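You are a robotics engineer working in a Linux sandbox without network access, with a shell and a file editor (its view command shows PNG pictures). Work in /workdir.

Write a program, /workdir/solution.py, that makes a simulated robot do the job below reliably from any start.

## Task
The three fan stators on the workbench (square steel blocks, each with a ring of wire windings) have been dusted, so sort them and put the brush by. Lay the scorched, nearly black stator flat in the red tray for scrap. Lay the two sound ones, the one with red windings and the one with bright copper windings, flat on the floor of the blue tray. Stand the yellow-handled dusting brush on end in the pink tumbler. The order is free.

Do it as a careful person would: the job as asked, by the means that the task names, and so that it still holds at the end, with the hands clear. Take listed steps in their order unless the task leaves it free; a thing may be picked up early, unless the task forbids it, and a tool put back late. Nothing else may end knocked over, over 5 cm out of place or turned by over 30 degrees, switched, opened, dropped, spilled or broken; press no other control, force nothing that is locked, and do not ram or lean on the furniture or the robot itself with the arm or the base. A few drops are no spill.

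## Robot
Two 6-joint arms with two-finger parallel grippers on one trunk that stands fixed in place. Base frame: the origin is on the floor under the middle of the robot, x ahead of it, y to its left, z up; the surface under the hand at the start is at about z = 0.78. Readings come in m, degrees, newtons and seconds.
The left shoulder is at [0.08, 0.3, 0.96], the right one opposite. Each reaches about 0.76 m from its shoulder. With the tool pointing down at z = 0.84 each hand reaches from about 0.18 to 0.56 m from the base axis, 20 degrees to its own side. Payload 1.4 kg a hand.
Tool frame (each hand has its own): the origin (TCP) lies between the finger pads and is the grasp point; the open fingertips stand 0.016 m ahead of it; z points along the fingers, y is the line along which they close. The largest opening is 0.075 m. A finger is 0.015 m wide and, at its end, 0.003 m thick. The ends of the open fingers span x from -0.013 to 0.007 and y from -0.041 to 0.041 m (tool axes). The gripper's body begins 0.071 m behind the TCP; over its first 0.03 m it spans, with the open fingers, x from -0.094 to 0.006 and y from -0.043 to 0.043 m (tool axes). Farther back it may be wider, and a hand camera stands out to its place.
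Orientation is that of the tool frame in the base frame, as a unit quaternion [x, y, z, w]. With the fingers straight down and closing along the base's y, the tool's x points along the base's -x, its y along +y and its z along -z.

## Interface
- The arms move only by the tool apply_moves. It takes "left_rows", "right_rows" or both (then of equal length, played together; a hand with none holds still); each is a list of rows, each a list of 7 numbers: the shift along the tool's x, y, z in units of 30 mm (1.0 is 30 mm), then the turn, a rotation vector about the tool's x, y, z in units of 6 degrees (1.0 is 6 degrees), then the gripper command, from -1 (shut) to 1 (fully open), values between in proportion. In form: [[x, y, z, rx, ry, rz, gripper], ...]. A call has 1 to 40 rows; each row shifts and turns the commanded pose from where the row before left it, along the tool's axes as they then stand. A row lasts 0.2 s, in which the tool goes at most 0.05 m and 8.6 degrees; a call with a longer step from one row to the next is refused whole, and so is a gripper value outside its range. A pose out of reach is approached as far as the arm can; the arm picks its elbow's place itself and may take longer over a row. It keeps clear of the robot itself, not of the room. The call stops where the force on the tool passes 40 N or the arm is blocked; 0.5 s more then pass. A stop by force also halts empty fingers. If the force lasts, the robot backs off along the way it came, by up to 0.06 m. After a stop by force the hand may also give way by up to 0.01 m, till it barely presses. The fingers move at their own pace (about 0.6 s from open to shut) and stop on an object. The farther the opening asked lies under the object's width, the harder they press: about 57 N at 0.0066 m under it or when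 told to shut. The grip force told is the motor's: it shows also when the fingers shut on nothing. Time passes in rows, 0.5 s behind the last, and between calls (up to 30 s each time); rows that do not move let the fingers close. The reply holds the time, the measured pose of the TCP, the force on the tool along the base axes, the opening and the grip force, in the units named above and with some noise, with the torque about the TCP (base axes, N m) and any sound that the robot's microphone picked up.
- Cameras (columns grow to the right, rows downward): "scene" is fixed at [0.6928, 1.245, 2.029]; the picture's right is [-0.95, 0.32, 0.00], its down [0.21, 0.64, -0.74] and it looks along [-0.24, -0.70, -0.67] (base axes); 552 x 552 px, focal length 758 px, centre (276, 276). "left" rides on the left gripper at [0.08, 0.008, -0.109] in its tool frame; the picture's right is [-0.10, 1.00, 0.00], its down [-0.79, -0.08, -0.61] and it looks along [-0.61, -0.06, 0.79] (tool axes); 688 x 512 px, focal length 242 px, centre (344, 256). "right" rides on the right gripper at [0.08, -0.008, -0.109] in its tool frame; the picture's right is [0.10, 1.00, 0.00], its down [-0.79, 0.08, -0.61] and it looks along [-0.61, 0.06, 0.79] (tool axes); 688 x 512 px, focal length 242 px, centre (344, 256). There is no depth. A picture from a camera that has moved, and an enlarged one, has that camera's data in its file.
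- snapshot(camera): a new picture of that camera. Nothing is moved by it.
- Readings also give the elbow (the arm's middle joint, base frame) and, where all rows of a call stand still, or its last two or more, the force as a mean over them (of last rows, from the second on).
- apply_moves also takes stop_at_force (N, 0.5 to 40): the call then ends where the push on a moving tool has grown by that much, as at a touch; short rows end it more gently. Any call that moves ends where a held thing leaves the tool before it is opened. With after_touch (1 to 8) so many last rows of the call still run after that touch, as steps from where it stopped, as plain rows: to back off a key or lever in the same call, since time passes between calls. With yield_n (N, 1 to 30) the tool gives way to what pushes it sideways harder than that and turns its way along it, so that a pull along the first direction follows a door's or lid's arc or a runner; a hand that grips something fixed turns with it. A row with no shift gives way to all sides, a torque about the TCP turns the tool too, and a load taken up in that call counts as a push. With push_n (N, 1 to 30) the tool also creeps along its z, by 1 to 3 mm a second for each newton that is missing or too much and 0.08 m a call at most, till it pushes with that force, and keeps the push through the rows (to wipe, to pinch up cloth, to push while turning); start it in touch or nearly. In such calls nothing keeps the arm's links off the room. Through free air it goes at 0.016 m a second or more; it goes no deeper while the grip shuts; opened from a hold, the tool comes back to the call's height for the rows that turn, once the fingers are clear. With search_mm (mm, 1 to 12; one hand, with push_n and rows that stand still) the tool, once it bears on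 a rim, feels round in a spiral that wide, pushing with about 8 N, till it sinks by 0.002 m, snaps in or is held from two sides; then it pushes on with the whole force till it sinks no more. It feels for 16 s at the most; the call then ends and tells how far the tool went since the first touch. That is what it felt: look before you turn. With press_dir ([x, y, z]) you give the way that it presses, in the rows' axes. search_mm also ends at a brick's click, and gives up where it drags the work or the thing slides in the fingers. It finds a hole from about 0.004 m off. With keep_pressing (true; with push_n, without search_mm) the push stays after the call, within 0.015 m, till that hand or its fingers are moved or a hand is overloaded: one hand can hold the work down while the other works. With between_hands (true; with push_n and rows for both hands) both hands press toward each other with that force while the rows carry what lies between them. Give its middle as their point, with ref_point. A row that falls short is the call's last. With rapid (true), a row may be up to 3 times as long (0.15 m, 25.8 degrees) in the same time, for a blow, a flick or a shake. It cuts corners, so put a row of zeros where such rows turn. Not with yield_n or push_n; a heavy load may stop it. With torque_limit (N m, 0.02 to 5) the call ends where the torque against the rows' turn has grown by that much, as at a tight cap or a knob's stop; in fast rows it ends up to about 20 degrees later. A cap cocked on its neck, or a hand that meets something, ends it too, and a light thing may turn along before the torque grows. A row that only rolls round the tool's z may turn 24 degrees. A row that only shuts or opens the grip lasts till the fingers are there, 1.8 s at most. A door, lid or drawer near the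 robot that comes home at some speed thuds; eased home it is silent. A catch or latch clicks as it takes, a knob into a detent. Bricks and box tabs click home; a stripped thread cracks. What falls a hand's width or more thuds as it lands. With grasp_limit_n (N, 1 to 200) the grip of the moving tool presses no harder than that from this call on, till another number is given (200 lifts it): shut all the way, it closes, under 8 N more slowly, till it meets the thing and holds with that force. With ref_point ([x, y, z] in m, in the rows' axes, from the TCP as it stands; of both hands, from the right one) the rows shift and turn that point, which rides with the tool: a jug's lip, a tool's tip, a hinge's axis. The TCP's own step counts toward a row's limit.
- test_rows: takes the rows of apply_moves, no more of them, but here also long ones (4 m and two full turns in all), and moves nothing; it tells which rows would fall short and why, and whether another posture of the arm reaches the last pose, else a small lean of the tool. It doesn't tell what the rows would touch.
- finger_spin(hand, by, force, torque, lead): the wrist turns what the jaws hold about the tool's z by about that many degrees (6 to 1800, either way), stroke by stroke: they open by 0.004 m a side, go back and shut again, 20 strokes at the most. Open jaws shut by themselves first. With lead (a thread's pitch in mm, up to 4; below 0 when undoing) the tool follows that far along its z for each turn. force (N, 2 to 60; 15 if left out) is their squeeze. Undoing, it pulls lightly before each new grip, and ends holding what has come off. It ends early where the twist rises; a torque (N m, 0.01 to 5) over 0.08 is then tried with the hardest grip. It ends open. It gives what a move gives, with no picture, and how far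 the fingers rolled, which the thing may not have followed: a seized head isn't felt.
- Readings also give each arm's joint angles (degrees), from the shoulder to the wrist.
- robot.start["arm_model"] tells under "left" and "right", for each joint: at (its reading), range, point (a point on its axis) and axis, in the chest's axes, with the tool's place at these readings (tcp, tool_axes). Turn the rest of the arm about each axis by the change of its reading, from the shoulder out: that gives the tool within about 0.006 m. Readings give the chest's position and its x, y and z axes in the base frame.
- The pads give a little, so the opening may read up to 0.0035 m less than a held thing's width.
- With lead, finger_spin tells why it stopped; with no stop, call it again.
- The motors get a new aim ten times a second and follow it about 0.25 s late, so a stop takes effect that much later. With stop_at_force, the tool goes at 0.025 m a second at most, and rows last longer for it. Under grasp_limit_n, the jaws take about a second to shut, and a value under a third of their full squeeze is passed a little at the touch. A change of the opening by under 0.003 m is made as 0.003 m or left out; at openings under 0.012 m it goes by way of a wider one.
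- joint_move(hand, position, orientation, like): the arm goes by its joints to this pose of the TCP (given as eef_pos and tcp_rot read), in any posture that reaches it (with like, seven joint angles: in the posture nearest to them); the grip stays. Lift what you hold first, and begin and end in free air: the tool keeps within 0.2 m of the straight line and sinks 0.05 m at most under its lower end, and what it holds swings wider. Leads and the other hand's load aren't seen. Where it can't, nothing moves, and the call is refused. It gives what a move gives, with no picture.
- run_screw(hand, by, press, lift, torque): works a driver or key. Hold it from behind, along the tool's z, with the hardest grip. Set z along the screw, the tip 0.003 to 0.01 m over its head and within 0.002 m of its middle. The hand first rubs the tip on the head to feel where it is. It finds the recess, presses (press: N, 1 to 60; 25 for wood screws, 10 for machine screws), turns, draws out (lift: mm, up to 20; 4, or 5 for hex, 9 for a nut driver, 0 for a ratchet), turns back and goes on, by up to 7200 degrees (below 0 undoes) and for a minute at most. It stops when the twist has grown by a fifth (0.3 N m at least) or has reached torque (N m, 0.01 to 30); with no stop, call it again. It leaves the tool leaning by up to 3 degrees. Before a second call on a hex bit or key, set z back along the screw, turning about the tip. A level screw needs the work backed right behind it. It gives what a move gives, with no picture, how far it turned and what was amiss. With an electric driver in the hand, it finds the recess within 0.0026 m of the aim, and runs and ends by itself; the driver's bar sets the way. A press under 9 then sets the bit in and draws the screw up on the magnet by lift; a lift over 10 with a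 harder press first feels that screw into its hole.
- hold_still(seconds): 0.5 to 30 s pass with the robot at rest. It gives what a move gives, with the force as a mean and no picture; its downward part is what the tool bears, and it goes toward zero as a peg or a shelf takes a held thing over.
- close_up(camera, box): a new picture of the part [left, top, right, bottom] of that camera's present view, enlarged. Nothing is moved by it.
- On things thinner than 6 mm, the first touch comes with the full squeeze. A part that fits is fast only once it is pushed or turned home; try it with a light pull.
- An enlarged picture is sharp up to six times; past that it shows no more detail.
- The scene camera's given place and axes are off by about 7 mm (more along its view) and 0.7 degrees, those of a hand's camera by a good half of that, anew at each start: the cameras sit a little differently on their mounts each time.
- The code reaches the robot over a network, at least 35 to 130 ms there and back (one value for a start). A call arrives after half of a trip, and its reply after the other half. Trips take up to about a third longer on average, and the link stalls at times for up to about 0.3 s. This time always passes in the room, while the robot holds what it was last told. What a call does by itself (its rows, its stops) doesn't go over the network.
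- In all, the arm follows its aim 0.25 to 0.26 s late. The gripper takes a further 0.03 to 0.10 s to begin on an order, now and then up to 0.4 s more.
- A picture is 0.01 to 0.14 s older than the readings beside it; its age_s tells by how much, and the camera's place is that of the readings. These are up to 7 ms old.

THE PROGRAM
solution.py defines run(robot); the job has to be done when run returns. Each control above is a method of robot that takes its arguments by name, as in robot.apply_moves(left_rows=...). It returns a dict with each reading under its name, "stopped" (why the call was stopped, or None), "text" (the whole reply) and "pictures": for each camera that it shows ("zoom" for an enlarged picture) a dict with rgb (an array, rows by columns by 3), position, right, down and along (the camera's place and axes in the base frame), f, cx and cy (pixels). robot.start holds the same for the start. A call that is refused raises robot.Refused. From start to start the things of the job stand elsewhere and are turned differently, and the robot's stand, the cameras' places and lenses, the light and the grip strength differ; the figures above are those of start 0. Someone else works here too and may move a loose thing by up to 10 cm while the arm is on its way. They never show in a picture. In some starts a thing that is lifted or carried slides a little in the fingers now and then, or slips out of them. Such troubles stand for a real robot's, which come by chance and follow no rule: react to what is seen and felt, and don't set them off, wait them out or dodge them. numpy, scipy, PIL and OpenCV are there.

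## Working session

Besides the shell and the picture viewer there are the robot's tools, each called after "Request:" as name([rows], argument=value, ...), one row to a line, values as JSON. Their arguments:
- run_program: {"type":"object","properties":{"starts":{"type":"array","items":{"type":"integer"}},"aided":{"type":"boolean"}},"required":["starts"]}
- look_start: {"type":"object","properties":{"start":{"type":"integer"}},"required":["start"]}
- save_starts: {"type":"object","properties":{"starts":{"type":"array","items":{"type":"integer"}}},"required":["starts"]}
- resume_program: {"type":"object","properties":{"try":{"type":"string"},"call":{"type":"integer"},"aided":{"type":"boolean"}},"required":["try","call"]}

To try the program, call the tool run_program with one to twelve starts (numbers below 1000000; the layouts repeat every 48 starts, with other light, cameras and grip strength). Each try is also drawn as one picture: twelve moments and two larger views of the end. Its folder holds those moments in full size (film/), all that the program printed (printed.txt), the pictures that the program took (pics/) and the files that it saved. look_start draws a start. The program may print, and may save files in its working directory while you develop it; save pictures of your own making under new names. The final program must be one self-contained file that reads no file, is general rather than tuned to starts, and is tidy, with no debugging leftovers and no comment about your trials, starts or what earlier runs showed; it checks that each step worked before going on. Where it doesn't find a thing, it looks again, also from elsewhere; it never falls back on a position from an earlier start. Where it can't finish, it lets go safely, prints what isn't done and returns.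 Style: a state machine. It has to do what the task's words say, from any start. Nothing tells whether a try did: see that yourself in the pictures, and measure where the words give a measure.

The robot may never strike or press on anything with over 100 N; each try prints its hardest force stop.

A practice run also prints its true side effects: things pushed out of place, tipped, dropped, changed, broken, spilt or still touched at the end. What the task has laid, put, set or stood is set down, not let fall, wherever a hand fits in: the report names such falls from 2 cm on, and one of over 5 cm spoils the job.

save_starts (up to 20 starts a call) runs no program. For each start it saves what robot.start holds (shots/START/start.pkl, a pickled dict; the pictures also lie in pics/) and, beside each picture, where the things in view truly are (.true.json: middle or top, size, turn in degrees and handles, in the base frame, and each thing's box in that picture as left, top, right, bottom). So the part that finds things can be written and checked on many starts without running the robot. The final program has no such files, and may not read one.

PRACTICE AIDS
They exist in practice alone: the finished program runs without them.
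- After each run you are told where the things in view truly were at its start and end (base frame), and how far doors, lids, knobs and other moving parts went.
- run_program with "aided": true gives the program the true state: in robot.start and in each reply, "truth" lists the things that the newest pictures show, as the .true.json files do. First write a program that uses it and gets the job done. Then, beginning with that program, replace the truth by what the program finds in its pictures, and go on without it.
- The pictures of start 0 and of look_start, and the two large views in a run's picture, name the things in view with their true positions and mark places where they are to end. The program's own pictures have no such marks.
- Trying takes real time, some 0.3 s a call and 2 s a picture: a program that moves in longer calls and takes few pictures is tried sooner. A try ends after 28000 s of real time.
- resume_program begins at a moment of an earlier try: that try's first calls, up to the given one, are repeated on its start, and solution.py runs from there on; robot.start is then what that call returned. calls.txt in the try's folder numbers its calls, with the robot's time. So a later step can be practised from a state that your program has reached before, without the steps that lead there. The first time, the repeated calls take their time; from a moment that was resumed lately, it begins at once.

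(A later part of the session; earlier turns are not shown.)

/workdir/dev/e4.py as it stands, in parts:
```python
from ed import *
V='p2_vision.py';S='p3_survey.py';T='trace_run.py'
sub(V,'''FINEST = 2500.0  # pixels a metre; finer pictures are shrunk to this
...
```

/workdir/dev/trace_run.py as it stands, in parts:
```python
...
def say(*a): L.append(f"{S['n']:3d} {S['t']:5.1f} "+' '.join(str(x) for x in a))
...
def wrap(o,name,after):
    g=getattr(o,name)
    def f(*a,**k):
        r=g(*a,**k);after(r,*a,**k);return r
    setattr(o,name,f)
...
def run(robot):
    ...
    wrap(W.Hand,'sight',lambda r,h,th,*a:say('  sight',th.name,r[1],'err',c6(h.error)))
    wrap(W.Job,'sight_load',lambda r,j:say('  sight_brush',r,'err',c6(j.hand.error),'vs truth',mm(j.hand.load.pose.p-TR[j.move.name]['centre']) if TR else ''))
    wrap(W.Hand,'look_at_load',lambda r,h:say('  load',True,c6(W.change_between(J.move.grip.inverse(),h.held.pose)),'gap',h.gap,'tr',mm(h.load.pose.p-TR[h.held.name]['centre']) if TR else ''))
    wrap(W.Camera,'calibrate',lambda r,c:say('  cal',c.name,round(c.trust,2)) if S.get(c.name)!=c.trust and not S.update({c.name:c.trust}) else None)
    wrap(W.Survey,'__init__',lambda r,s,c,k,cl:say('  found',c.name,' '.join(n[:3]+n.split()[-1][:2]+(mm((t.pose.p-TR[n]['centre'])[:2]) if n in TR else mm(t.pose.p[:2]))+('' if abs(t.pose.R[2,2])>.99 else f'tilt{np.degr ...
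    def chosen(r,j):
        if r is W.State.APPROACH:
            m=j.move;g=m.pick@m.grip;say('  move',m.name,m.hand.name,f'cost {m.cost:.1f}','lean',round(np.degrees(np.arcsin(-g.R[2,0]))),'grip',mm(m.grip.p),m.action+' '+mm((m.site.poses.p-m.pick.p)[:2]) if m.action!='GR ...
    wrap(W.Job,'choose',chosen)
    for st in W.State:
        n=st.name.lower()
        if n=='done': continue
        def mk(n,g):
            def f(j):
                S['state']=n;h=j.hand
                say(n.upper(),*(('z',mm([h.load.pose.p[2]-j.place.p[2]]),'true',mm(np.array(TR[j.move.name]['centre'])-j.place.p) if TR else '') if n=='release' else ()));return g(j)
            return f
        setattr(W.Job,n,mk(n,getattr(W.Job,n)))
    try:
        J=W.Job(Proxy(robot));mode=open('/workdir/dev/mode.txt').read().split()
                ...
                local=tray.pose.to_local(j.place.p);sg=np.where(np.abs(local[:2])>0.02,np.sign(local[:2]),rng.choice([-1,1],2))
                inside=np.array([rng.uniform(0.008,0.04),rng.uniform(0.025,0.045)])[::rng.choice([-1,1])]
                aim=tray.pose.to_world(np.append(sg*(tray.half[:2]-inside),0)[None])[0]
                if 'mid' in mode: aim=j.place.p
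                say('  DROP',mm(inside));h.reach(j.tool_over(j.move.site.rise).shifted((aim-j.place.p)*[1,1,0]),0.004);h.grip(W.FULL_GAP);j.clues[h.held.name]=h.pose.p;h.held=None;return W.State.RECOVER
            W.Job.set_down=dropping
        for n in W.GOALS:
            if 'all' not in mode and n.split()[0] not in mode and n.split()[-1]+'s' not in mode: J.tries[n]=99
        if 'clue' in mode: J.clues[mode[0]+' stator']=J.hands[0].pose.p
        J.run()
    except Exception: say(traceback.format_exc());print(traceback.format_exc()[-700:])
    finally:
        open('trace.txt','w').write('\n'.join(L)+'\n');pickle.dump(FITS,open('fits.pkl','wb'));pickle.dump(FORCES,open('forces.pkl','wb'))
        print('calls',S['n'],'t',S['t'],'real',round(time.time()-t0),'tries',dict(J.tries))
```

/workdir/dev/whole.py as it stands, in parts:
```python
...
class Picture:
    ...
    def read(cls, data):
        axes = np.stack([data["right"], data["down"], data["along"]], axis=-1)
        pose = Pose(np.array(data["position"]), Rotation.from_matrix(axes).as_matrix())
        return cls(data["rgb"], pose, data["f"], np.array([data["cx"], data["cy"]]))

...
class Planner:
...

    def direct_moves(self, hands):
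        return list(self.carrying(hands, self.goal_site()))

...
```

```bash
cd /workdir/runs/063_start5094; awk '{printf "%s %s %s | ", $1,$2,substr($4,1,5)} NR%10==0{print ""}' calls.txt | sed -n 10,40p; echo; ls pics | grep png | tr '\n' ' '; cat ../064_start5094/trace.txt | cut -c1-170
```

```text
91 97.6 close | 92 97.9 close | 93 98.3 close | 94 98.6 close | 95 99.0 close | 96 99.4 close | 97 99.8 close | 98 100.3 close | 99 106.3 apply | 100 107.0 apply | 
101 107.1 close | 102 108.4 apply | 103 109.2 apply | 104 109.3 close | 105 110.2 apply | 106 112.1 apply | 107 112.9 apply | 108 114.3 apply | 109 116.5 apply | 110 117.5 apply | 
111 117.5 close | 112 120.5 apply | 113 121.5 apply | 114 121.5 close | 115 122.0 close | 116 122.3 snaps | 117 122.5 close | 118 123.3 apply | 119 124.7 apply | 120 126.2 apply | 
121 127.6 apply | 122 128.4 apply | 123 129.2 apply | 124 130.5 apply | 125 132.9 apply | 126 133.0 close | 127 138.4 apply | 128 138.5 snaps | 129 138.8 close | 130 138.9 close | 
131 139.3 close | 132 139.7 close | 133 140.2 close | 134 140.6 close | 135 141.1 close | 136 148.7 apply | 137 149.5 apply | 138 149.5 close | 139 150.8 apply | 140 151.6 apply | 
141 152.4 apply | 142 153.2 apply | 143 153.9 apply | 144 154.0 close | 145 155.3 apply | 146 157.0 apply | 147 157.8 apply | 148 158.6 apply | 149 162.7 apply | 150 165.5 apply | 
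151 171.7 apply | 152 171.7 snaps | 153 172.0 close | 154 172.2 close | 155 172.5 close | 156 172.9 close | 157 173.3 close | 158 173.6 close | 159 174.1 close | 160 180.6 apply | 
161 181.4 apply | 162 181.4 close | 163 182.8 apply | 164 182.8 close | 165 184.3 apply | 166 186.1 apply | 167 186.8 apply | 168 187.6 apply | 169 188.4 apply | 170 189.1 apply | 
171 189.9 apply | 172 190.7 apply | 173 193.2 apply | 174 196.2 apply | 175 202.2 apply | 176 202.3 snaps | 177 202.5 close | 178 202.7 close | 179 203.0 close | 180 203.4 close | 
181 203.7 close | 182 204.1 close | 183 204.6 close | 184 210.9 apply | 185 211.7 apply | 186 211.7 close | 187 213.0 apply | 188 213.8 apply | 189 213.9 close | 190 214.7 apply | 
191 215.9 apply | 192 217.9 apply | 193 218.6 apply | 194 219.4 apply | 195 221.6 apply | 196 224.3 apply | 197 229.5 apply | 198 229.5 snaps | 199 229.8 close | 200 230.0 close | 
201 230.2 close | 202 230.7 close | 203 231.1 close | 204 231.4 close | 205 231.9 close | 206 238.2 apply | 207 239.0 apply | 208 239.1 close | 209 240.4 apply | 210 241.1 apply | 
211 241.2 close | 212 242.5 apply | 213 244.2 apply | 214 245.0 apply | 215 245.8 apply | 216 246.5 apply | 217 247.3 apply | 218 248.1 apply | 219 248.8 apply | 220 251.0 apply | 
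221 253.8 apply | 222 258.9 apply | 223 258.9 snaps | 224 259.2 close | 225 259.4 close | 226 259.7 close | 227 260.1 close | 228 260.4 close | 229 260.8 close | 230 261.3 close | 
231 268.0 apply | 232 268.7 apply | 233 268.8 close | 234 270.1 apply | 235 270.2 close | 236 271.0 apply | 237 271.8 apply | 238 272.6 apply | 239 273.3 apply | 240 274.2 apply | 
241 275.4 apply | 242 277.3 apply | 243 278.1 apply | 244 278.8 apply | 245 279.6 apply | 246 280.4 apply | 247 281.1 apply | 248 281.9 apply | 249 284.1 apply | 250 286.8 apply | 
251 292.5 apply | 252 292.5 snaps | 253 292.8 close | 254 293.0 close | 255 293.3 close | 256 293.6 close | 257 294.0 close | 258 294.4 close | 259 294.8 close | 260 300.9 apply | 
261 301.6 apply | 262 301.7 close | 263 303.0 apply | 264 303.8 apply | 265 303.9 close | 266 304.7 apply | 267 305.5 apply | 268 306.2 apply | 269 307.0 apply | 270 307.8 apply | 
271 308.9 apply | 272 310.9 apply | 273 311.7 apply | 274 312.4 apply | 275 313.2 apply | 276 314.0 apply | 277 314.7 apply | 278 316.9 apply | 279 319.7 apply | 280 325.0 apply | 
281 325.1 snaps | 282 325.3 close | 283 325.5 close | 284 325.8 close | 285 326.2 close | 286 326.6 close | 287 326.9 close | 288 327.4 close | 289 333.4 apply | 290 334.1 apply | 
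291 334.2 close | 292 335.6 apply | 293 335.7 close | 294 336.6 apply | 295 337.4 apply | 296 338.7 apply | 297 340.7 apply | 298 341.4 apply | 299 342.2 apply | 300 343.0 apply | 
301 343.7 apply | 302 344.5 apply | 303 345.3 apply | 304 347.4 apply | 305 350.2 apply | 306 355.6 apply | 307 355.6 snaps | 308 355.9 close | 309 356.0 close | 310 356.3 close | 
311 356.7 close | 312 357.1 close | 313 357.5 close | 314 358.0 close | 315 363.2 apply | 316 364.0 apply | 317 364.0 snaps | 318 365.7 apply | 319 366.5 apply | 320 367.3 apply | 
321 367.4 snaps | 322 368.3 apply | 323 369.1 apply | 324 369.9 apply | 325 370.7 apply | 326 371.5 apply | 327 373.6 apply | 328 374.4 apply | 329 375.2 apply | 330 376.3 apply | 
331 378.3 apply | 332 378.4 snaps | 333 386.4 apply | 334 386.5 close | 335 386.7 close | 336 390.7 apply | 337 390.8 snaps | 338 391.3 close | 339 392.2 apply | 340 392.3 close | 
341 394.1 apply | 342 395.0 apply | 343 395.1 close | 344 396.8 apply | 345 396.8 close | 346 399.1 apply | 347 399.9 apply | 348 400.6 apply | 349 401.4 apply | 350 402.2 apply | 
351 403.3 apply | 352 405.3 apply | 353 407.3 apply | 354 413.8 apply | 355 413.9 snaps | 356 414.1 close | 357 414.3 close | 358 414.6 close | 359 415.0 close | 360 415.3 close | 
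361 415.7 close | 362 416.2 close | 
000_left.png 000_right.png 000_scene.png 006_scene.png 007_scene.png 008_zoom.png 009_zoom.png 010_zoom.png 011_zoom.png 012_zoom.png 013_zoom.png 014_zoom.png 015_zoom.png 018_left.png 020_zoom.png 023_zoom.png 035_zoom.png 039_zoom.png 040_zoom.png 041_left.png 042_zoom.png 045_zoom.png 046_zoom.png 047_left.png 048_zoom.png 060_zoom.png 063_scene.png 064_zoom.png 065_zoom.png 066_zoom.png 067_zoom.png 068_zoom.png 069_zoom.png 070_zoom.png 073_right.png 075_zoom.png 078_zoom.png 087_scene.png 088_zoom.png 089_zoom.png 090_zoom.png 091_zoom.png 092_zoom.png 093_zoom.png 094_zoom.png 098_zoom.png 102_scene.png 103_zoom.png 104_zoom.png 105_zoom.png 106_zoom.png 107_zoom.png 108_zoom.png 109_zoom.png 110_zoom.png 111_zoom.png 115_zoom.png 118_zoom.png 126_zoom.png 130_zoom.png 131_zoom.png 132_right.png 133_zoom.png 143_zoom.png 146_scene.png 147_zoom.png 148_zoom.png 149_zoom.png 150_zoom.png 151_zoom.png 152_zoom.png 153_zoom.png 157_zoom.png 163_zoom.png 173_scene.png 174_zoom.png 175_zoom.png 176_zoom.png 177_zoom.png 178_zoom.png 179_zoom.png 180_zoom.png 184_zoom.png 186_zoom.png 199_scene.png 200_zoom.png 201_zoom.png 202_zoom.png 203_zoom.png 204_zoom.png 205_zoom.png 206_zoom.png 209_zoom.png 213_zoom.png 223_scene.png 224_zoom.png 225_zoom.png 226_zoom.png 227_zoom.png 228_zoom.png 229_zoom.png 230_zoom.png 233_zoom.png 236_zoom.png 250_scene.png 251_zoom.png 252_zoom.png 253_zoom.png 254_zoom.png 255_zoom.png 256_zoom.png 257_zoom.png 260_zoom.png 262_zoom.png 281_scene.png 282_zoom.png 283_zoom.png 284_zoom.png 285_zoom.png 286_zoom.png 287_zoom.png 288_zoom.png 291_zoom.png 294_zoom.png 311_scene.png 312_zoom.png 313_zoom.png 314_zoom.png 315_zoom.png 316_zoom.png 317_zoom.png 318_zoom.png 321_zoom.png 323_zoom.png 338_scene.png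 339_zoom.png 340_zoom.png 341_zoom.png 342_zoom.png 343_zoom.png 344_zoom.png 345_zoom.png 348_right.png 352_right.png 364_right.png 366_zoom.png 367_zoom.png 369_right.png 370_zoom.png 372_zoom.png 376_zoom.png 378_zoom.png 388_scene.png 389_zoom.png 390_zoom.png 391_zoom.png 392_zoom.png 393_zoom.png 394_zoom.png 395_zoom.png   0   0.0 START
  4  10.0 SURVEY
  5  10.0   cal scene 0.77
 14  10.0   found scene tumtu[1,3] redtr[0,2] blutr[0,4] copst[0,4] redst[0,5] scost[0,3] brubr[1,3]
 14  10.0 SEARCH
 14  10.0 CHOOSE
 14  10.0   move scorched stator left cost 1.1 lean 30 grip [0,0,4]  to red tray
 14  10.0 APPROACH
 16  18.9   cal left 1.14
 18  19.8   fit scorched stator 0.70 d [4,-5,2]
 18  19.8   sight scorched stator True err [-3,5,-2][0,1,0]
 21  21.9   fit scorched stator 0.65 d [-1,-1,1]
 21  21.9   sight scorched stator True err [-2,6,-3][-1,1,-1]
 24  24.4   settle True [-1,-1,2][0,0,0] trim [2,1,1][0,0,0]
 24  24.4 GRASP
 27  28.1   gap 0.0619
 27  28.1 LIFT
 29  31.2 CARRY
 30  31.2   fit scorched stator 0.50 d [0,0,1]
 30  31.2   fit scorched stator 0.51 d [1,1,1]
 30  31.2   fit scorched stator 0.50 d [-4,0,-2]
 30  31.2   fit scorched stator 0.48 d [-4,0,-8]
 30  31.2   load True [0,0,0][0,0,0] gap 0.0619 tr [0,3,0]
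 31  34.7 AIM
 33  35.5   fit scorched stator 0.42 d [0,0,0]
 33  35.5   fit scorched stator 0.41 d [-1,0,1]
 33  35.5   fit scorched stator 0.43 d [-3,-2,-2]
 33  35.5   fit scorched stator 0.48 d [0,-2,-5]
 33  35.5   load True [0,0,0][0,0,0] gap 0.0619 tr [3,1,2]
 34  35.5   fit red tray 0.90 d [0,0,0]
 35  35.5   fit red tray 0.96 d [3,-1,3]
 35  35.5   sight red tray True err [-4,2,-3][-1,0,-1]
 36  35.5   fit scorched stator 0.65 d [1,0,0]
 36  35.5   sight_brush True err [-4,3,-4][-1,0,-1] vs truth [-1,3,-2]
 37  37.3 SET_DOWN
 42  43.5   touch -2 trim -6
 42  43.5 RELEASE z [-2] true [0,0,1]
 46  48.1   fit scorched stator 0.65 d [-1,1,-1]
 46  48.1   sight scorched stator True err [-2,2,-3][-2,0,-1]
 46  48.1 SURVEY
 55  52.8   found scene tumtu[1,3] redtr[0,2] blutr[0,5] scost[1,3] redst[0,5] copst[0,4] brubr[1,3]
 55  52.8 SEARCH
 55  52.8 CHOOSE
 55  52.8   move red stator right cost 1.2 lean 25 grip [0,0,4]  to blue tray
 55  52.8 APPROACH
 57  61.3   cal right 1.1
 59  62.2   fit red stator 0.66 d [6,-1,4]
 59  62.2   sight red stator True err [0,0,-4][0,4,3]
 62  64.4   fit red stator 0.69 d [2,0,0]
 62  64.4   sight red stator True err [-3,0,-5][0,3,2]
 64  66.3 GRASP
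 66  69.7   gap 0.06
 66  69.7 LIFT
 68  72.8 CARRY
 69  72.8   fit red stator 0.66 d [-2,-1,-2]
 69  72.8   fit red stator 0.69 d [-2,-1,-3]
 69  72.8   fit red stator 0.69 d [-4,-4,-5]
 69  72.8   fit red stator 0.68 d [-4,-4,-5]
 69  72.8   load True [0,0,0][0,0,0] gap 0.06 tr [1,4,3]
 70  75.5 AIM
 72  76.3   fit red stator 0.72 d [-1,-2,-1]
 72  76.3   fit red stator 0.74 d [-1,-3,-2]
 72  76.3   fit red stator 0.74 d [-3,-6,-4]
 72  76.3   fit red stator 0.74 d [-3,-6,-4]
 72  76.3   load True [0,0,0][0,0,0] gap 0.06 tr [3,7,5]
 73  76.3   fit blue tray 0.90 d [0,0,0]
 74  76.3   fit blue tray 0.88 d [-1,-5,0]
 74  76.3   sight blue tray True err [4,6,-2][-1,3,-1]
 75  76.3   fit red stator 0.77 d [-3,-3,3]
 75  76.3   sight_brush True err [2,3,2][-1,3,-1] vs truth [5,10,6]
 77  78.8 SET_DOWN
 83  85.2   touch 5 trim -12
 83  85.2 RELEASE z [5] true [-4,-8,0]
 87  89.9   fit red stator 0.65 d [-1,-2,4]
 87  89.9   sight red stator True err [3,4,-3][0,3,0]
 87  89.9 SURVEY
 96  95.5   found scene tumtu[1,3] redtr[0,2] blutr[0,4] scost[1,3] redst[0,4] copst[0,4] brubr[1,3]
 96  95.5 SEARCH
 96  95.5 CHOOSE
 96  95.5   move copper stator right cost 1.7 lean 35 grip [0,0,4]  to blue tray
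 96  95.5 APPROACH
 98 105.2   settle True [-2,2,-6][0,1,0] trim [0,0,0][0,0,0]
 99 105.2   fit copper stator 0.61 d [5,6,5]
 99 105.2   sight copper stator True err [-2,-5,-4][-1,2,2]
102 107.5   fit copper stator 0.70 d [0,-1,1]
102 107.5   sight copper stator True err [-1,-4,-6][-1,2,3]
107 111.5   settle True [-1,0,-3][0,0,0] trim [4,2,13][1,-1,0]
107 111.5 GRASP
109 114.7   settle True [1,1,2][0,0,0] trim [-1,-2,-8][0,0,0]
110 116.1   gap 0.0623
110 116.1 LIFT
112 119.6 CARRY
113 119.6   fit copper stator 0.47 d [0,-1,1]
113 119.6   fit copper stator 0.48 d [3,3,0]
113 119.6   fit copper stator 0.50 d [-2,-1,-1]
113 119.6   fit copper stator 0.48 d [0,1,-2]
113 119.6   load True [0,0,0][0,0,0] gap 0.0619 tr [1,2,1]
114 124.8 AIM
115 125.9   settle True [0,-2,-6][0,1,0] trim [11,5,13][1,-4,1]
116 125.9   fit copper stator 0.47 d [0,1,1]
116 125.9   fit copper stator 0.45 d [0,1,1]
116 125.9   fit copper stator 0.49 d [-1,-3,-3]
116 125.9   fit copper stator 0.48 d [0,2,-5]
116 125.9   load True [0,0,0][0,0,0] gap 0.0619 tr [2,2,1]
117 125.9   fit blue tray 0.89 d [0,1,0]
118 125.9   fit blue tray 0.93 d [4,-4,4]
118 125.9   sight blue tray True err [0,3,-4][1,3,2]
119 125.9   fit copper stator 0.70 d [-1,0,1]
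119 125.9   sight_brush True err [-1,3,-2][1,3,2] vs truth [0,5,-2]
121 128.5 SET_DOWN
126 134.4   touch -2 trim -6
126 134.4 RELEASE z [-2] true [-1,-3,1]
130 138.3   fit copper stator 0.76 d [-1,1,1]
130 138.3   sight copper stator True err [1,4,-3][-1,3,2]
130 138.3 SURVEY
139 143.8   found scene tumtu[1,3] redtr[0,2] blutr[0,5] scost[1,3] redst[0,4] copst[0,5] brubr[0,3]
139 143.8 SEARCH
139 143.8 CHOOSE
139 143.8   move brush right cost 2.1 lean -5 grip [37,0,11]  to tumbler
139 143.8 APPROACH
142 152.2   fit brush 0.90 d [1,6,-4]
142 152.2   sight brush True err [0,-6,3][0,1,1]
145 155.4   settle True [1,-1,2][0,0,0] trim [-2,1,-4][0,0,0]
146 155.4   fit brush 0.86 d [-1,-1,0]
146 155.4   sight brush True err [1,-4,3][1,1,1]
149 157.9   settle True [1,0,-1][0,0,0] trim [3,0,5][0,-1,0]
149 157.9 GRASP
152 161.6   touch 3 trim -12
153 163.1   gap 0.0251
153 163.1 LIFT
154 165.1 CARRY
155 165.1   fit brush 0.60 d [0,-1,0]
155 165.1   fit brush 0.87 d [-4,-1,-4]
155 165.1   fit brush 0.86 d [-22,0,25]
155 165.1   fit brush 0.87 d [-22,-1,27]
155 165.1   load True [3,-1,5][0,0,0] gap 0.0251 tr [2,1,-2]
156 173.7 AIM_BRUSH
157 173.7   fit tumbler 0.81 d [0,0,0]
158 173.7   fit tumbler 0.75 d [-4,0,51]
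158 173.7   sight tumbler True err [9,5,-13][-1,2,0]
160 178.0   fit brush 0.86 d [0,0,0]
160 178.0   fit brush 0.87 d [0,-2,-1]
160 178.0   fit brush 0.87 d [0,-32,-25]
160 178.0   fit brush 0.87 d [0,-33,-25]
160 178.0   load True [3,0,5][0,0,0] gap 0.0251 tr [1,11,-3]
161 178.0   fit brush 0.70 d [2,-7,3]
161 178.0   sight_brush True err [10,-5,-11][-1,2,0] vs truth [2,2,-1]
163 179.5   fit tumbler 0.81 d [0,1,0]
163 179.5 STAND_BRUSH
166 182.3   fit tumbler 0.80 d [0,1,0]
168 184.0   fit tumbler 0.68 d [0,0,0]
171 187.9   touch -9 trim -19
171 187.9 RELEASE z [-9] true [0,-1,-9]
175 193.6 SURVEY
189 200.1   found scene tumtu[0,3] redtr[0,2] blutr[0,5] scost[1,3] redst[0,4] copst[0,5] brubr[0,3]tilt76
189 200.1 SEARCH
189 200.1 CHOOSE
```

```bash
cd /workdir/dev; cat p3_survey.py; cat mont.py
```

```text
from p2_vision import *
#--

# ---------------------------------------------------------------- cameras

# The least match with which a thing counts as seen.
SEEN = {"stator": 0.42, "brush": 0.45, "tumbler": 0.4, "tray": 0.38}
SURE = 0.55
SEEN_IN_HAND = {"stator": 0.3, "brush": 0.45}

ROLLING_RANGE = 0.35  # how far a stator may lie from where it was missed

# Glow and hue of each stator's windings, and how much these vary.
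WINDING_COLOURS = {"scorched stator": (0.1, 0.11), "red stator": (0.85, 0.24),
                   "copper stator": (0.75, 0.08)}
WINDING_SPREAD = np.array([0.2, 0.06])

# Distances from a stator's known place, and how much they speak against its name, for each camera.
STAYING = {"scene": ([0.02, 0.04], [-25, 0]), "hand": ([0.035, 0.07, 0.15], [-25, 0, 15])}


class Camera:
    """A camera on a hand, or the scene camera that watches both, with its stated place put right."""

    def __init__(self, robot, name, hand=None, watched=()):
        self.robot, self.name, self.hand, self.watched = robot, name, hand, watched
        self.whole = Picture.read(robot.start["pictures"][name])
        self.seat = hand.stated.inverse() @ self.whole.pose if hand else self.whole.pose
        self.cast = colour_cast(self.whole)
        self.error, self.trust = ORIGIN, 0.0

    @property
    def pose(self):
        return (self.hand.pose if self.hand else ORIGIN) @ self.seat @ self.error

    def snapshot(self, box=None):
        if box:
            reply = self.robot.close_up(camera=self.name, box=box)
        else:
            reply = self.robot.snapshot(camera=self.name)
        picture = Picture.read(reply["pictures"]["zoom" if box else self.name])
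        return replace(picture, rgb=(picture.rgb.astype(np.float32) + 8) / self.cast - 8)

    def put_right(self, picture):
        belief = self.hand.pose @ self.hand.stated.inverse() if self.hand else ORIGIN
        return replace(picture, pose=belief @ picture.pose @ self.error)

    def calibrate(self):
        """Find the camera's true seat from the empty fingers or the trunk, until that is sure."""
        if self.trust > (0.9 if self.hand else 0.4):
            return
        picture = self.snapshot()
        if self.hand:
            marks = finger_marks(self.hand.stated, self.hand.gap)
            error, match = mount_error(picture, marks, 0.004, 0.3)
        else:
            error, match = mount_error(picture, plate_marks(picture.pose.p), 0.007, 0.5)
        if match > max(self.trust, 0.3):
            self.error, self.trust = error, match

    def overview(self):
        picture = self.put_right(self.snapshot())
        return View(picture, 1.25 * (picture.pose.p[2] - BENCH))

    def view(self, thing, margin, others=()):
        """An enlarged view of a thing and a margin round it; None if that is out of the picture."""
        whole = replace(self.whole, pose=self.pose)
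        radius = norm(thing.half[:2]) + margin
        outline = [circle(12, radius, z) for z in (-radius / 2, radius / 2)]
        pixels = whole.project(thing.pose.p + np.concatenate(outline))
        low = np.clip(pixels.min(axis=0), 0, whole.size).astype(int)
        high = np.clip(pixels.max(axis=0), 0, whole.size).astype(int)
        if (high - low).min() < 12:
            return None
        small = (high - low).max() < 0.75 * whole.size.max()
        picture = self.snapshot([*low.tolist(), *high.tolist()] if small else None)
        if self.hand:
            balls = carried(self.hand.pose, self.hand.arm.hand_balls(self.hand.gap)[:-3])
        else:
            balls = np.concatenate([hand.balls() for hand in self.watched])
        solids = [trunk_distance] + [other.distance for other in others
                                     if norm(other.pose.p - thing.pose.p) < 0.25]
        return View(self.put_right(picture), norm(thing.pose.p - whole.pose.p), solids, balls)


def levelled(thing, pivot):
    """The thing turned about a pivot till the one of its axes that is most upright is quite so."""
    axis = thing.pose.R[:, np.abs(thing.pose.R[2]).argmax()]
    if abs(axis[2]) < 0.98:
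        return thing
    righting = turn(np.cross(axis * np.sign(axis[2]), UP))
    return Thing(thing.name, Pose(pivot + righting @ (thing.pose.p - pivot), righting @ thing.pose.R))


def bench_edge(view, things):
    """A frame on the bench's near edge, with x inward: where the wood begins, short of the things."""
    heading, distance = grid(np.arange(-90, 91, 1.5), np.arange(0.1, 0.5, 0.01))
    frames = Pose.turned(about(2, heading)) @ ORIGIN.shifted(np.outer(distance, [1, 0, 0]) + BENCH * UP)
    ground = np.stack(grid([-0.02, -0.01, 0.01, 0.02], np.linspace(-0.5, 0.5, 50), [0.0]), axis=-1)
    wood = view.sample("wood", view.picture.project(frames.to_world(ground)), 3.0)
    outer, inner = np.moveaxis(wood.reshape(len(wood), 2, 2, -1).mean(axis=2), 1, 0)
    contrast = (inner * (1 - outer) - outer).mean(axis=1)
    inward = frames.inverse().to_world(np.array([thing.pose.p for thing in things]))[..., 0]
    return frames[np.where(inward.min(axis=1) > 0, contrast, -np.inf).argmax()]


class Survey:
    """What one camera makes out of the job's things from where it is."""

    def __init__(self, camera, known, clues):
        self.camera, self.known, self.clues = camera, known, clues
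        self.overview = camera.overview()
        self.found = {}
        self.stators = []  # each with its view, not yet named
        for name in ("tumbler", "red tray", "blue tray"):
            self.keep(*self.best_lying(name))
        self.find_stators()
        self.find_brush()

    def keep(self, thing, match):
        if thing and match > SEEN[thing.kind]:
            self.found[thing.name] = thing

    def others(self, name):
        """The things that may hide this one."""
        things = [*self.found.values(), *(stator for stator, _ in self.stators)]
        return [thing for thing in things if thing.name != name]

    def view(self, name, spot, margin):
        """An enlarged view of a spot; a hand's camera isn't trusted far off or at its picture's rim."""
        local = self.overview.picture.pose.to_local(spot)
        if self.camera.hand and (norm(local) > 0.5 or norm(local[:2]) > local[2]):
            return None
        return self.camera.view(Thing(name, Pose(spot, np.eye(3))), margin, self.others(name))

    def floor(self, name, spot):
        return floor_at(spot, self.others(name)) if name in GOALS else BENCH

    def fit_resting(self, view, name, spot, turns, reach, tilt=0.0):
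        """The best fit of a thing that rests on the bench or in a tray, in one of some turns."""
        ray, hand = spot - view.eye, self.camera.hand
        middle = Thing(name, Pose(spot, np.eye(3))).resting(BENCH, ray if "tray" not in name else UP)
        guesses = [Thing(name, Pose(middle.pose.p, R)).resting(self.floor(name, spot), ray) for R in turns]
        doubt = Doubt(reach, 1.0, 0.008 if hand or tilt else 0.0, max(tilt, 4.0 * bool(hand)), 90.0)
        return fit(view, guesses, doubt)

    def grounded(self, thing):
        """A fitted thing set level and on its floor; that takes out much of the camera's error."""
        hand = self.camera.hand
        thing = levelled(thing, hand.pose.p if hand else thing.pose.p)
        return thing.resting(self.floor(thing.name, thing.pose.p), thing.pose.p - self.overview.eye)

    def best_lying(self, name):
        """The best fit of a container or the lying brush; a container that has stayed counts for more."""
        reach = 0.09 if "tray" in name else 0.06
        span = {"tumbler": 1, "red tray": 90, "blue tray": 180, "brush": 360}[name]
        last = [self.known[name].pose.p] if name in self.known and name not in GOALS else []
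        best = None, 0.0
        for spot in last + spots(self.overview, name, 3):
            view = self.view(name, spot, reach * 0.6)
            if view:
                thing, match = self.fit_resting(view, name, spot, about(2, np.arange(0, span, 15.0)), reach)
                match += 0.1 * any(norm(thing.pose.p - place) < 0.01 for place in last)
                best = max(best, (self.grounded(thing), match), key=lambda result: result[1])
            if best[1] >= 0.7:
                break
        return best

    def stator_trials(self, last):
        """Places to try for a stator, and whether for one that leans or stands on edge there.

        First come their last places and where wire shows, then round the places where one is lost.
        """
        wire = spots(self.overview, STATORS[0], 12, self.found.get("red tray"))
        for tipped in (False, True):
            yield from ((spot, tipped) for spot in last + wire)
        for place in [place for place in last if self.is_free(place, 0.05)]:
            for step in circle(6, 0.055):
                yield from ((place + step, False), (place + step, True))

    def is_free(self, place, room):
        return all(norm(place - stator.pose.p) > room for stator, _ in self.stators)

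    def find_stators(self):
        spin, tilt = grid(np.arange(0, 360, 20.0), [30.0, 60.0, 90.0])
        lying, leaning = about(2, np.arange(0, 90, 15.0)), about(2, spin) @ about(0, tilt)
        last = [self.known[name].pose.p if name in self.known else self.clues[name]
                for name in STATORS if name in self.known or name in self.clues]
        last, unsure = [np.append(place[:2], BENCH + 0.025) for place in last], []
        for spot, tipped in self.stator_trials(last):
            if len(self.stators) == len(STATORS):
                break
            view = self.is_free(spot, 0.045) and self.view(STATORS[0], spot, 0.035)
            if not view:
                continue
            fits = [self.fit_resting(view, name, spot, leaning if tipped else lying, 0.036, 12.0 * tipped)
                    for name in ("red stator", "copper stator")]
            stator, match = max(fits, key=lambda result: result[1])
            match -= 0.06 * tipped
            if match > SURE and self.is_free(stator.pose.p, 0.04):
                self.stators.append((stator, view))
            elif match > SEEN["stator"] and any(norm(spot - place) < ROLLING_RANGE for place in last):
                unsure.append((match, stator, view))
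        for _, stator, view in sorted(unsure, key=lambda result: -result[0]):
            if len(self.stators) < len(STATORS) and self.is_free(stator.pose.p, 0.04):
                self.stators.append((stator, view))
        self.name_stators()

    def name_stators(self):
        """Tell them apart by their windings' colours and by where they were before."""
        costs = np.zeros((len(self.stators), len(STATORS)))
        for i, (stator, view) in enumerate(self.stators):
            colour = winding_colour(view, stator)
            for j, name in enumerate(STATORS):
                costs[i, j] = norm((colour - WINDING_COLOURS[name]) / WINDING_SPREAD) ** 2
                if name in self.known:
                    gone = norm(self.known[name].pose.p - self.grounded(stator).pose.p)
                    costs[i, j] += np.interp(gone, *STAYING["hand" if self.camera.hand else "scene"])
        for i, j in zip(*linear_sum_assignment(costs)):
            stator, view = self.stators[i]
            pose, tilt = levelled(stator, stator.pose.p).pose, 0.0 if stator.is_flat else 4.0
            stator, _ = self.fit_resting(view, STATORS[j], pose.p, pose.R[None], 0.012, tilt)
            self.found[STATORS[j]] = self.grounded(stator)

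    def find_brush(self):
        """Unless it plainly lies on the bench, a stood or lost brush may be in the tumbler."""
        tumbler = self.found.get("tumbler", self.known.get("tumbler"))
        lying, match = self.best_lying("brush")
        self.keep(lying, match)
        if "brush" in self.known:
            doubtful = abs(self.known["brush"].pose.R[2, 0]) > 0.8
        else:
            doubtful = "brush" in self.clues
        if tumbler and doubtful and match < 0.7:
            self.keep(*self.brush_in(tumbler))

    def brush_in(self, tumbler):
        """Often seen end on, a standing brush is judged by how much of its colour shows."""
        view = self.camera.view(Thing("brush", tumbler.pose.shifted(0.06 * UP)), 0.0, [tumbler])
        if view is None:
            return None, 0.0
        x, y = np.meshgrid(*[np.arange(-0.06, 0.061, 0.002)] * 2)
        over = tumbler.pose.p + np.stack([x, y, 0 * x + 0.075], axis=-1)
        area = view.sample("straw", view.picture.project(over), 1.0).sum() * 0.002 ** 2
        way, lean, spin, end = grid(np.arange(0, 360, 60.0), [16.0], [0.0, 60.0, 120.0], [-90.0, 90.0])
        turns = about(2, way) @ about(1, lean) @ about(2, spin) @ about(1, end)
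        guesses = [Thing("brush", Pose(tumbler.pose.p + 0.036 * R[:, 0] * np.sign(R[2, 0]), R))
                   for R in turns]
        brush, _ = fit(view, guesses, Doubt(0.012, 0.008, 0.004, 8.0, 45.0))
        return brush if tumbler.holds(brush) else guesses[0], area / (4 * np.prod(brush.half[1:]))
from common import *
import sys
for k in range(4):
    ims=[load(s)['pictures']['scene']['rgb'] for s in range(k*12,k*12+12)]
    print([i.shape for i in ims])
    ims=[cv2.resize(i,(552,552)) for i in ims]
    M=np.vstack([np.hstack(ims[r*4:r*4+4]) for r in range(3)])
    cv2.imwrite(f'../view/m{k}.png',M[...,::-1])
```

```bash
cd /workdir/runs/063_start5094; python3 - <<'E'
import cv2,numpy as np
names='157 163 184 186 209 213 233 236 260 262 291 294 321 323 173 199 223 250'.split()
ims=[]
for n in names:
    import glob
    f=glob.glob(f'pics/{n}_*.png')[0]
    im=cv2.imread(f)
    if 'scene' in f: im=im[200:450,60:310]
    im=cv2.resize(im,(300,260));cv2.putText(im,n,(4,20),0,0.7,(0,255,255),2);ims.append(im)
M=np.vstack([np.hstack(ims[r*6:r*6+6]) for r in range(3)])
cv2.imwrite('/workdir/view/f5094.png',M)
E
ls film
```

```text
00_0s.png
01_19s.png
02_43s.png
03_80s.png
04_97s.png
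05_128s.png
06_157s.png
07_193s.png
08_230s.png
09_293s.png
10_356s.png
11_416s.png
```

View /workdir/view/f5094.png

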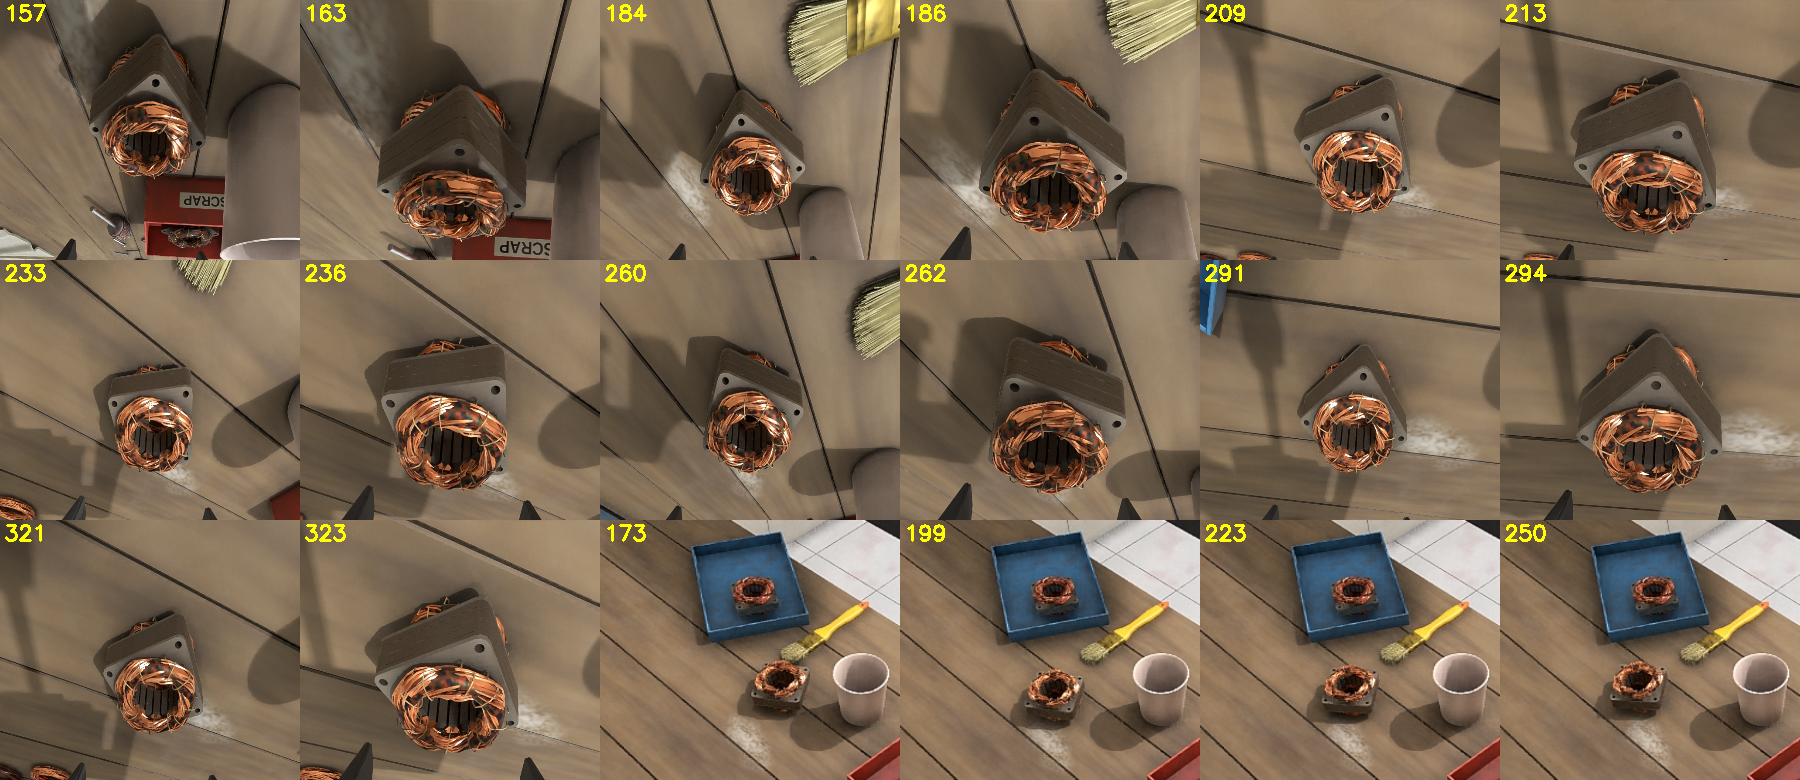

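```bash
cd /workdir/dev; python3 - <<'E'
s=open('trace_run.py').read()
if 'direct_moves' not in s:
    s=s.replace("    wrap(W.Job,'choose',chosen)\n","    wrap(W.Job,'choose',chosen)\n    wrap(W.Planner,'direct_moves',lambda r,p,h:say('  direct',p.name,[round(m.cost,1) for m in r],'goal',round(float(np.min(r[0].site.costs,initial=99)),1)))\n    wrap(W.Planner,'detours',lambda r,p,h:say('  detours',p.name,[(m.action,round(m.cost,1)) for m in r]))\n")
    s=s.replace("        if 'clue' in mode:","        for m in mode:\n            if m.startswith('fail='): J.failures['copper stator']=J.tries['copper stator']=int(m[5:])\n            if m=='laid': J.laid|={'red stator','scorched stator'}\n        if 'clue' in mode:")
    open('trace_run.py','w').write(s)
E
echo "all laid fail=2" > mode.txt
```

```text
(no output)
```

Request:
resume_program(try="063_start5094", call=175, aided=true)

```text
start 5094: the program ran to its end; ended at 309 s after 102 calls; force stops 0; side effects: none; picture: runs/065_start5094/film.png
truly, at the start (base frame, m): scorched fan stator middle [0.347, 0.056, 0.802], turned 91.0 degrees; red tray top [0.489, 0.176, 0.783], turned -4.0 degrees; red fan stator middle [0.578, -0.245, 0.799], turned -44.0 degrees; blue tray top [0.395, -0.262, 0.783], turned 59.0 degrees; copper fan stator middle [0.592, -0.075, 0.804], turned 35.0 degrees; yellow dusting brush middle [0.378, -0.11, 0.785], turned 0.0 degrees; pink tumbler middle [0.452, 0.026, 0.829], turned 125.0 degrees; blue tray middle [0.395, -0.262, 0.794], turned 59.0 degrees; red tray middle [0.489, 0.176, 0.805], turned -4.0 degrees; stator bolt middle [0.567, 0.3, 0.783], turned -130.0 degrees; fan rotor middle [0.617, 0.201, 0.796], turned -70.0 degrees; stator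 bolt middle [0.635, 0.333, 0.783], turned -60.0 degrees; fan regulator board middle [0.63, -0.425, 0.788], turned -86.0 degrees; fan capacitor middle [0.6, 0.49, 0.787], turned -30.0 degrees; hank of copper wire middle [0.765, -0.195, 0.786], turned -80.0 degrees; hank of burnt wire middle [0.795, -0.275, 0.786], turned -80.0 degrees
truly, at the end (base frame, m): scorched fan stator middle [0.495, 0.174, 0.805], turned 130.0 degrees; red tray top [0.489, 0.176, 0.783], turned -4.0 degrees; red fan stator middle [0.41, -0.228, 0.802], turned -30.0 degrees; blue tray top [0.395, -0.262, 0.783], turned 59.0 degrees; copper fan stator middle [0.37, -0.296, 0.806], turned 58.0 degrees; yellow dusting brush middle [0.439, 0.04, 0.862], turned 127.0 degrees; pink tumbler middle [0.452, 0.026, 0.829], turned 125.0 degrees; blue tray middle [0.395, -0.262, 0.794], turned 59.0 degrees
truly, parts that move: test key slides from 0 (shut) to 2 (open) mm: -0 at the start, -0 to -0 on the way, -0 at the end; tester power key slides from 0 (shut) to 2 (open) mm: -0 at the start, -0 to -0 on the way, -0 at the end; station power key slides from 0 (shut) to 2 (open) mm: -0 at the start, -0 to -0 on the way, -0 at the end
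All done.
calls 98 t 306.4 real 82 tries {'copper stator': 3, 'brush': 1}
```

```bash
cd /workdir/runs/065_start5094; head -30 trace.txt | cut -c1-200
```

```text
  0 203.3 START
  2 205.4 SURVEY
  3 205.4   cal scene 0.77
 12 205.4   found scene tumtu[1,2] redtr[488,177] blutr[0,4] copst[0,3] redst[0,3] scost[0,2] brubr[0,2]
 12 205.4 SEARCH
 12 205.4 CHOOSE
 12 205.4   direct copper stator [np.float64(inf), np.float64(1.4)] goal 0.7
 12 205.4   direct brush [np.float64(4.9), np.float64(2.0)] goal 0.0
 12 205.4   move copper stator right cost 3.0 lean 25 grip [0,0,4]  to blue tray
 12 205.4 APPROACH
 14 214.5   cal right 1.15
 16 215.4   fit copper stator 0.66 d [3,6,5]
 16 215.4   sight copper stator True err [1,-4,-5][-2,3,1]
 19 217.6   fit copper stator 0.70 d [2,0,1]
 19 217.6   sight copper stator True err [0,-4,-6][-1,3,3]
 22 220.3 GRASP
 24 223.8   gap 0.0623
 24 223.8 LIFT
 26 227.1 CARRY
 27 227.1   fit copper stator 0.64 d [0,0,-2]
 27 227.1   fit copper stator 0.65 d [0,1,-2]
 27 227.1   fit copper stator 0.65 d [-3,-1,-3]
 27 227.1   fit copper stator 0.66 d [-3,-1,-4]
 27 227.1   load True [0,0,0][0,0,0] gap 0.0619 tr [1,1,4]
 28 231.6 AIM
 29 232.5   settle True [-2,-3,-7][-1,1,-1] trim [8,3,13][1,-3,1]
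 30 232.5   fit copper stator 0.69 d [0,-1,-2]
 30 232.5   fit copper stator 0.69 d [0,0,-2]
 30 232.5   fit copper stator 0.68 d [-2,-4,-4]
 30 232.5   fit copper stator 0.69 d [-2,-3,-4]
```

```bash
cd /workdir/dev; echo "all laid fail=3" > mode.txt
```

```text
(no output)
```

Request:
resume_program(try="063_start5094", call=175, aided=true)

```text
start 5094: the program ran to its end; ended at 314 s after 109 calls; force stops 0; side effects: none; picture: runs/066_start5094/film.png
truly, at the start (base frame, m): scorched fan stator middle [0.347, 0.056, 0.802], turned 91.0 degrees; red tray top [0.489, 0.176, 0.783], turned -4.0 degrees; red fan stator middle [0.578, -0.245, 0.799], turned -44.0 degrees; blue tray top [0.395, -0.262, 0.783], turned 59.0 degrees; copper fan stator middle [0.592, -0.075, 0.804], turned 35.0 degrees; yellow dusting brush middle [0.378, -0.11, 0.785], turned 0.0 degrees; pink tumbler middle [0.452, 0.026, 0.829], turned 125.0 degrees; blue tray middle [0.395, -0.262, 0.794], turned 59.0 degrees; red tray middle [0.489, 0.176, 0.805], turned -4.0 degrees; stator bolt middle [0.567, 0.3, 0.783], turned -130.0 degrees; fan rotor middle [0.617, 0.201, 0.796], turned -70.0 degrees; stator bolt middle [0.635, 0.333, 0.783], turned -60.0 degrees; fan regulator board middle [0.63, -0.425, 0.788], turned -86.0 degrees; fan capacitor middle [0.6, 0.49, 0.787], turned -30.0 degrees; hank of copper wire middle [0.765, -0.195, 0.786], turned -80.0 degrees; hank of burnt wire middle [0.795, -0.275, 0.786], turned -80.0 degrees
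truly, at the end (base frame, m): scorched fan stator middle [0.495, 0.174, 0.805], turned 130.0 degrees; red tray top [0.489, 0.176, 0.783], turned -4.0 degrees; red fan stator middle [0.41, -0.228, 0.802], turned -30.0 degrees; blue tray top [0.395, -0.262, 0.783], turned 59.0 degrees; copper fan stator middle [0.374, -0.295, 0.806], turned 58.0 degrees; yellow dusting brush middle [0.445, 0.018, 0.858], turned -134.0 degrees; pink tumbler middle [0.453, 0.026, 0.829], turned 125.0 degrees; blue tray middle [0.395, -0.262, 0.794], turned 59.0 degrees
truly, parts that move: test key slides from 0 (shut) to 2 (open) mm: -0 at the start, -0 to -0 on the way, -0 at the end
All done.
calls 105 t 309.1 real 91 tries {'copper stator': 4, 'brush': 1}
```

```bash
cd /workdir/runs/066_start5094; grep -E "direct|detours|move " trace.txt | sed 's/np.float64//g' | cut -c1-170
```

```text
 12 205.2   direct copper stator [(inf), (1.4)] goal 0.6
 12 205.2   direct brush [(4.9), (1.9)] goal 0.0
 12 205.2   move copper stator right cost 3.8 lean 30 grip [0,0,4]  to blue tray
 56 253.4   direct brush [(4.9), (2.0)] goal 0.0
 56 253.4   move brush right cost 2.0 lean -5 grip [37,0,11]  to tumbler
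```

```bash
cd /workdir/dev; echo "copper laid fail=4" > mode.txt
```

```text
(no output)
```

Request:
resume_program(try="063_start5094", call=197, aided=true)

```text
start 5094: the program ran to its end; ended at 354 s after 123 calls; force stops 0; side effects: none; picture: runs/067_start5094/film.png
truly, at the start (base frame, m): scorched fan stator middle [0.347, 0.056, 0.802], turned 91.0 degrees; red tray top [0.489, 0.176, 0.783], turned -4.0 degrees; red fan stator middle [0.578, -0.245, 0.799], turned -44.0 degrees; blue tray top [0.395, -0.262, 0.783], turned 59.0 degrees; copper fan stator middle [0.592, -0.075, 0.804], turned 35.0 degrees; yellow dusting brush middle [0.378, -0.11, 0.785], turned 0.0 degrees; pink tumbler middle [0.452, 0.026, 0.829], turned 125.0 degrees; blue tray middle [0.395, -0.262, 0.794], turned 59.0 degrees; red tray middle [0.489, 0.176, 0.805], turned -4.0 degrees; stator bolt middle [0.567, 0.3, 0.783], turned -130.0 degrees; fan rotor middle [0.617, 0.201, 0.796], turned -70.0 degrees; stator bolt middle [0.635, 0.333, 0.783], turned -60.0 degrees; fan regulator board middle [0.63, -0.425, 0.788], turned -86.0 degrees; fan capacitor middle [0.6, 0.49, 0.787], turned -30.0 degrees; hank of copper wire middle [0.765, -0.195, 0.786], turned -80.0 degrees; hank of burnt wire middle [0.795, -0.275, 0.786], turned -80.0 degrees
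truly, at the end (base frame, m): scorched fan stator middle [0.495, 0.174, 0.805], turned 130.0 degrees; red tray top [0.489, 0.176, 0.783], turned -4.0 degrees; red fan stator middle [0.41, -0.228, 0.802], turned -30.0 degrees; blue tray top [0.395, -0.262, 0.783], turned 59.0 degrees; copper fan stator middle [0.371, -0.296, 0.806], turned 58.0 degrees; yellow dusting brush middle [0.378, -0.11, 0.785], turned 0.0 degrees; pink tumbler middle [0.452, 0.026, 0.829], turned 125.0 degrees; blue tray middle [0.395, -0.262, 0.794], turned 59.0 degrees
truly, parts that move: test key slides from 0 (shut) to 2 (open) mm: -0 at the start, -0 to -0 on the way, -0 at the end; tester power key slides from 0 (shut) to 2 (open) mm: -0 at the start, -0 to -0 on the way, -0 at the end; bench scale tare button slides from 0 (shut) to 2 (open) mm: -0 at the start, -0 to -0 on the way, -0 at the end
Not done: the brush is not in the tumbler
calls 119 t 352.0 real 103 tries {'scorched stator': 99, 'red stator': 99, 'brush': 99, 'copper stator': 7}
```

```bash
cd /workdir/runs/067_start5094; grep -E "direct|detours|move " trace.txt | sed 's/np.float64//g' | cut -c1-170
```

```text
 12 232.5   direct copper stator [(inf), (1.6)] goal 0.7
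 12 232.5   detours copper stator [('GRASP', (inf)), ('GRASP', (3.7)), ('DRAG', (5.4)), ('DRAG', (3.2))]
 12 232.5   move copper stator right cost 3.2 lean 35 grip [-11,0,28] DRAG [8,-29] to None
 38 262.8   direct copper stator [(inf), (1.3)] goal 0.7
 38 262.8   detours copper stator [('GRASP', (inf)), ('GRASP', (3.2)), ('DRAG', (5.8)), ('DRAG', (3.2))]
 38 262.8   move copper stator right cost 3.2 lean 30 grip [0,0,4]  to None
 80 308.1   direct copper stator [(inf), (1.2)] goal 0.7
 80 308.1   move copper stator right cost 1.2 lean 30 grip [0,0,4]  to blue tray
```

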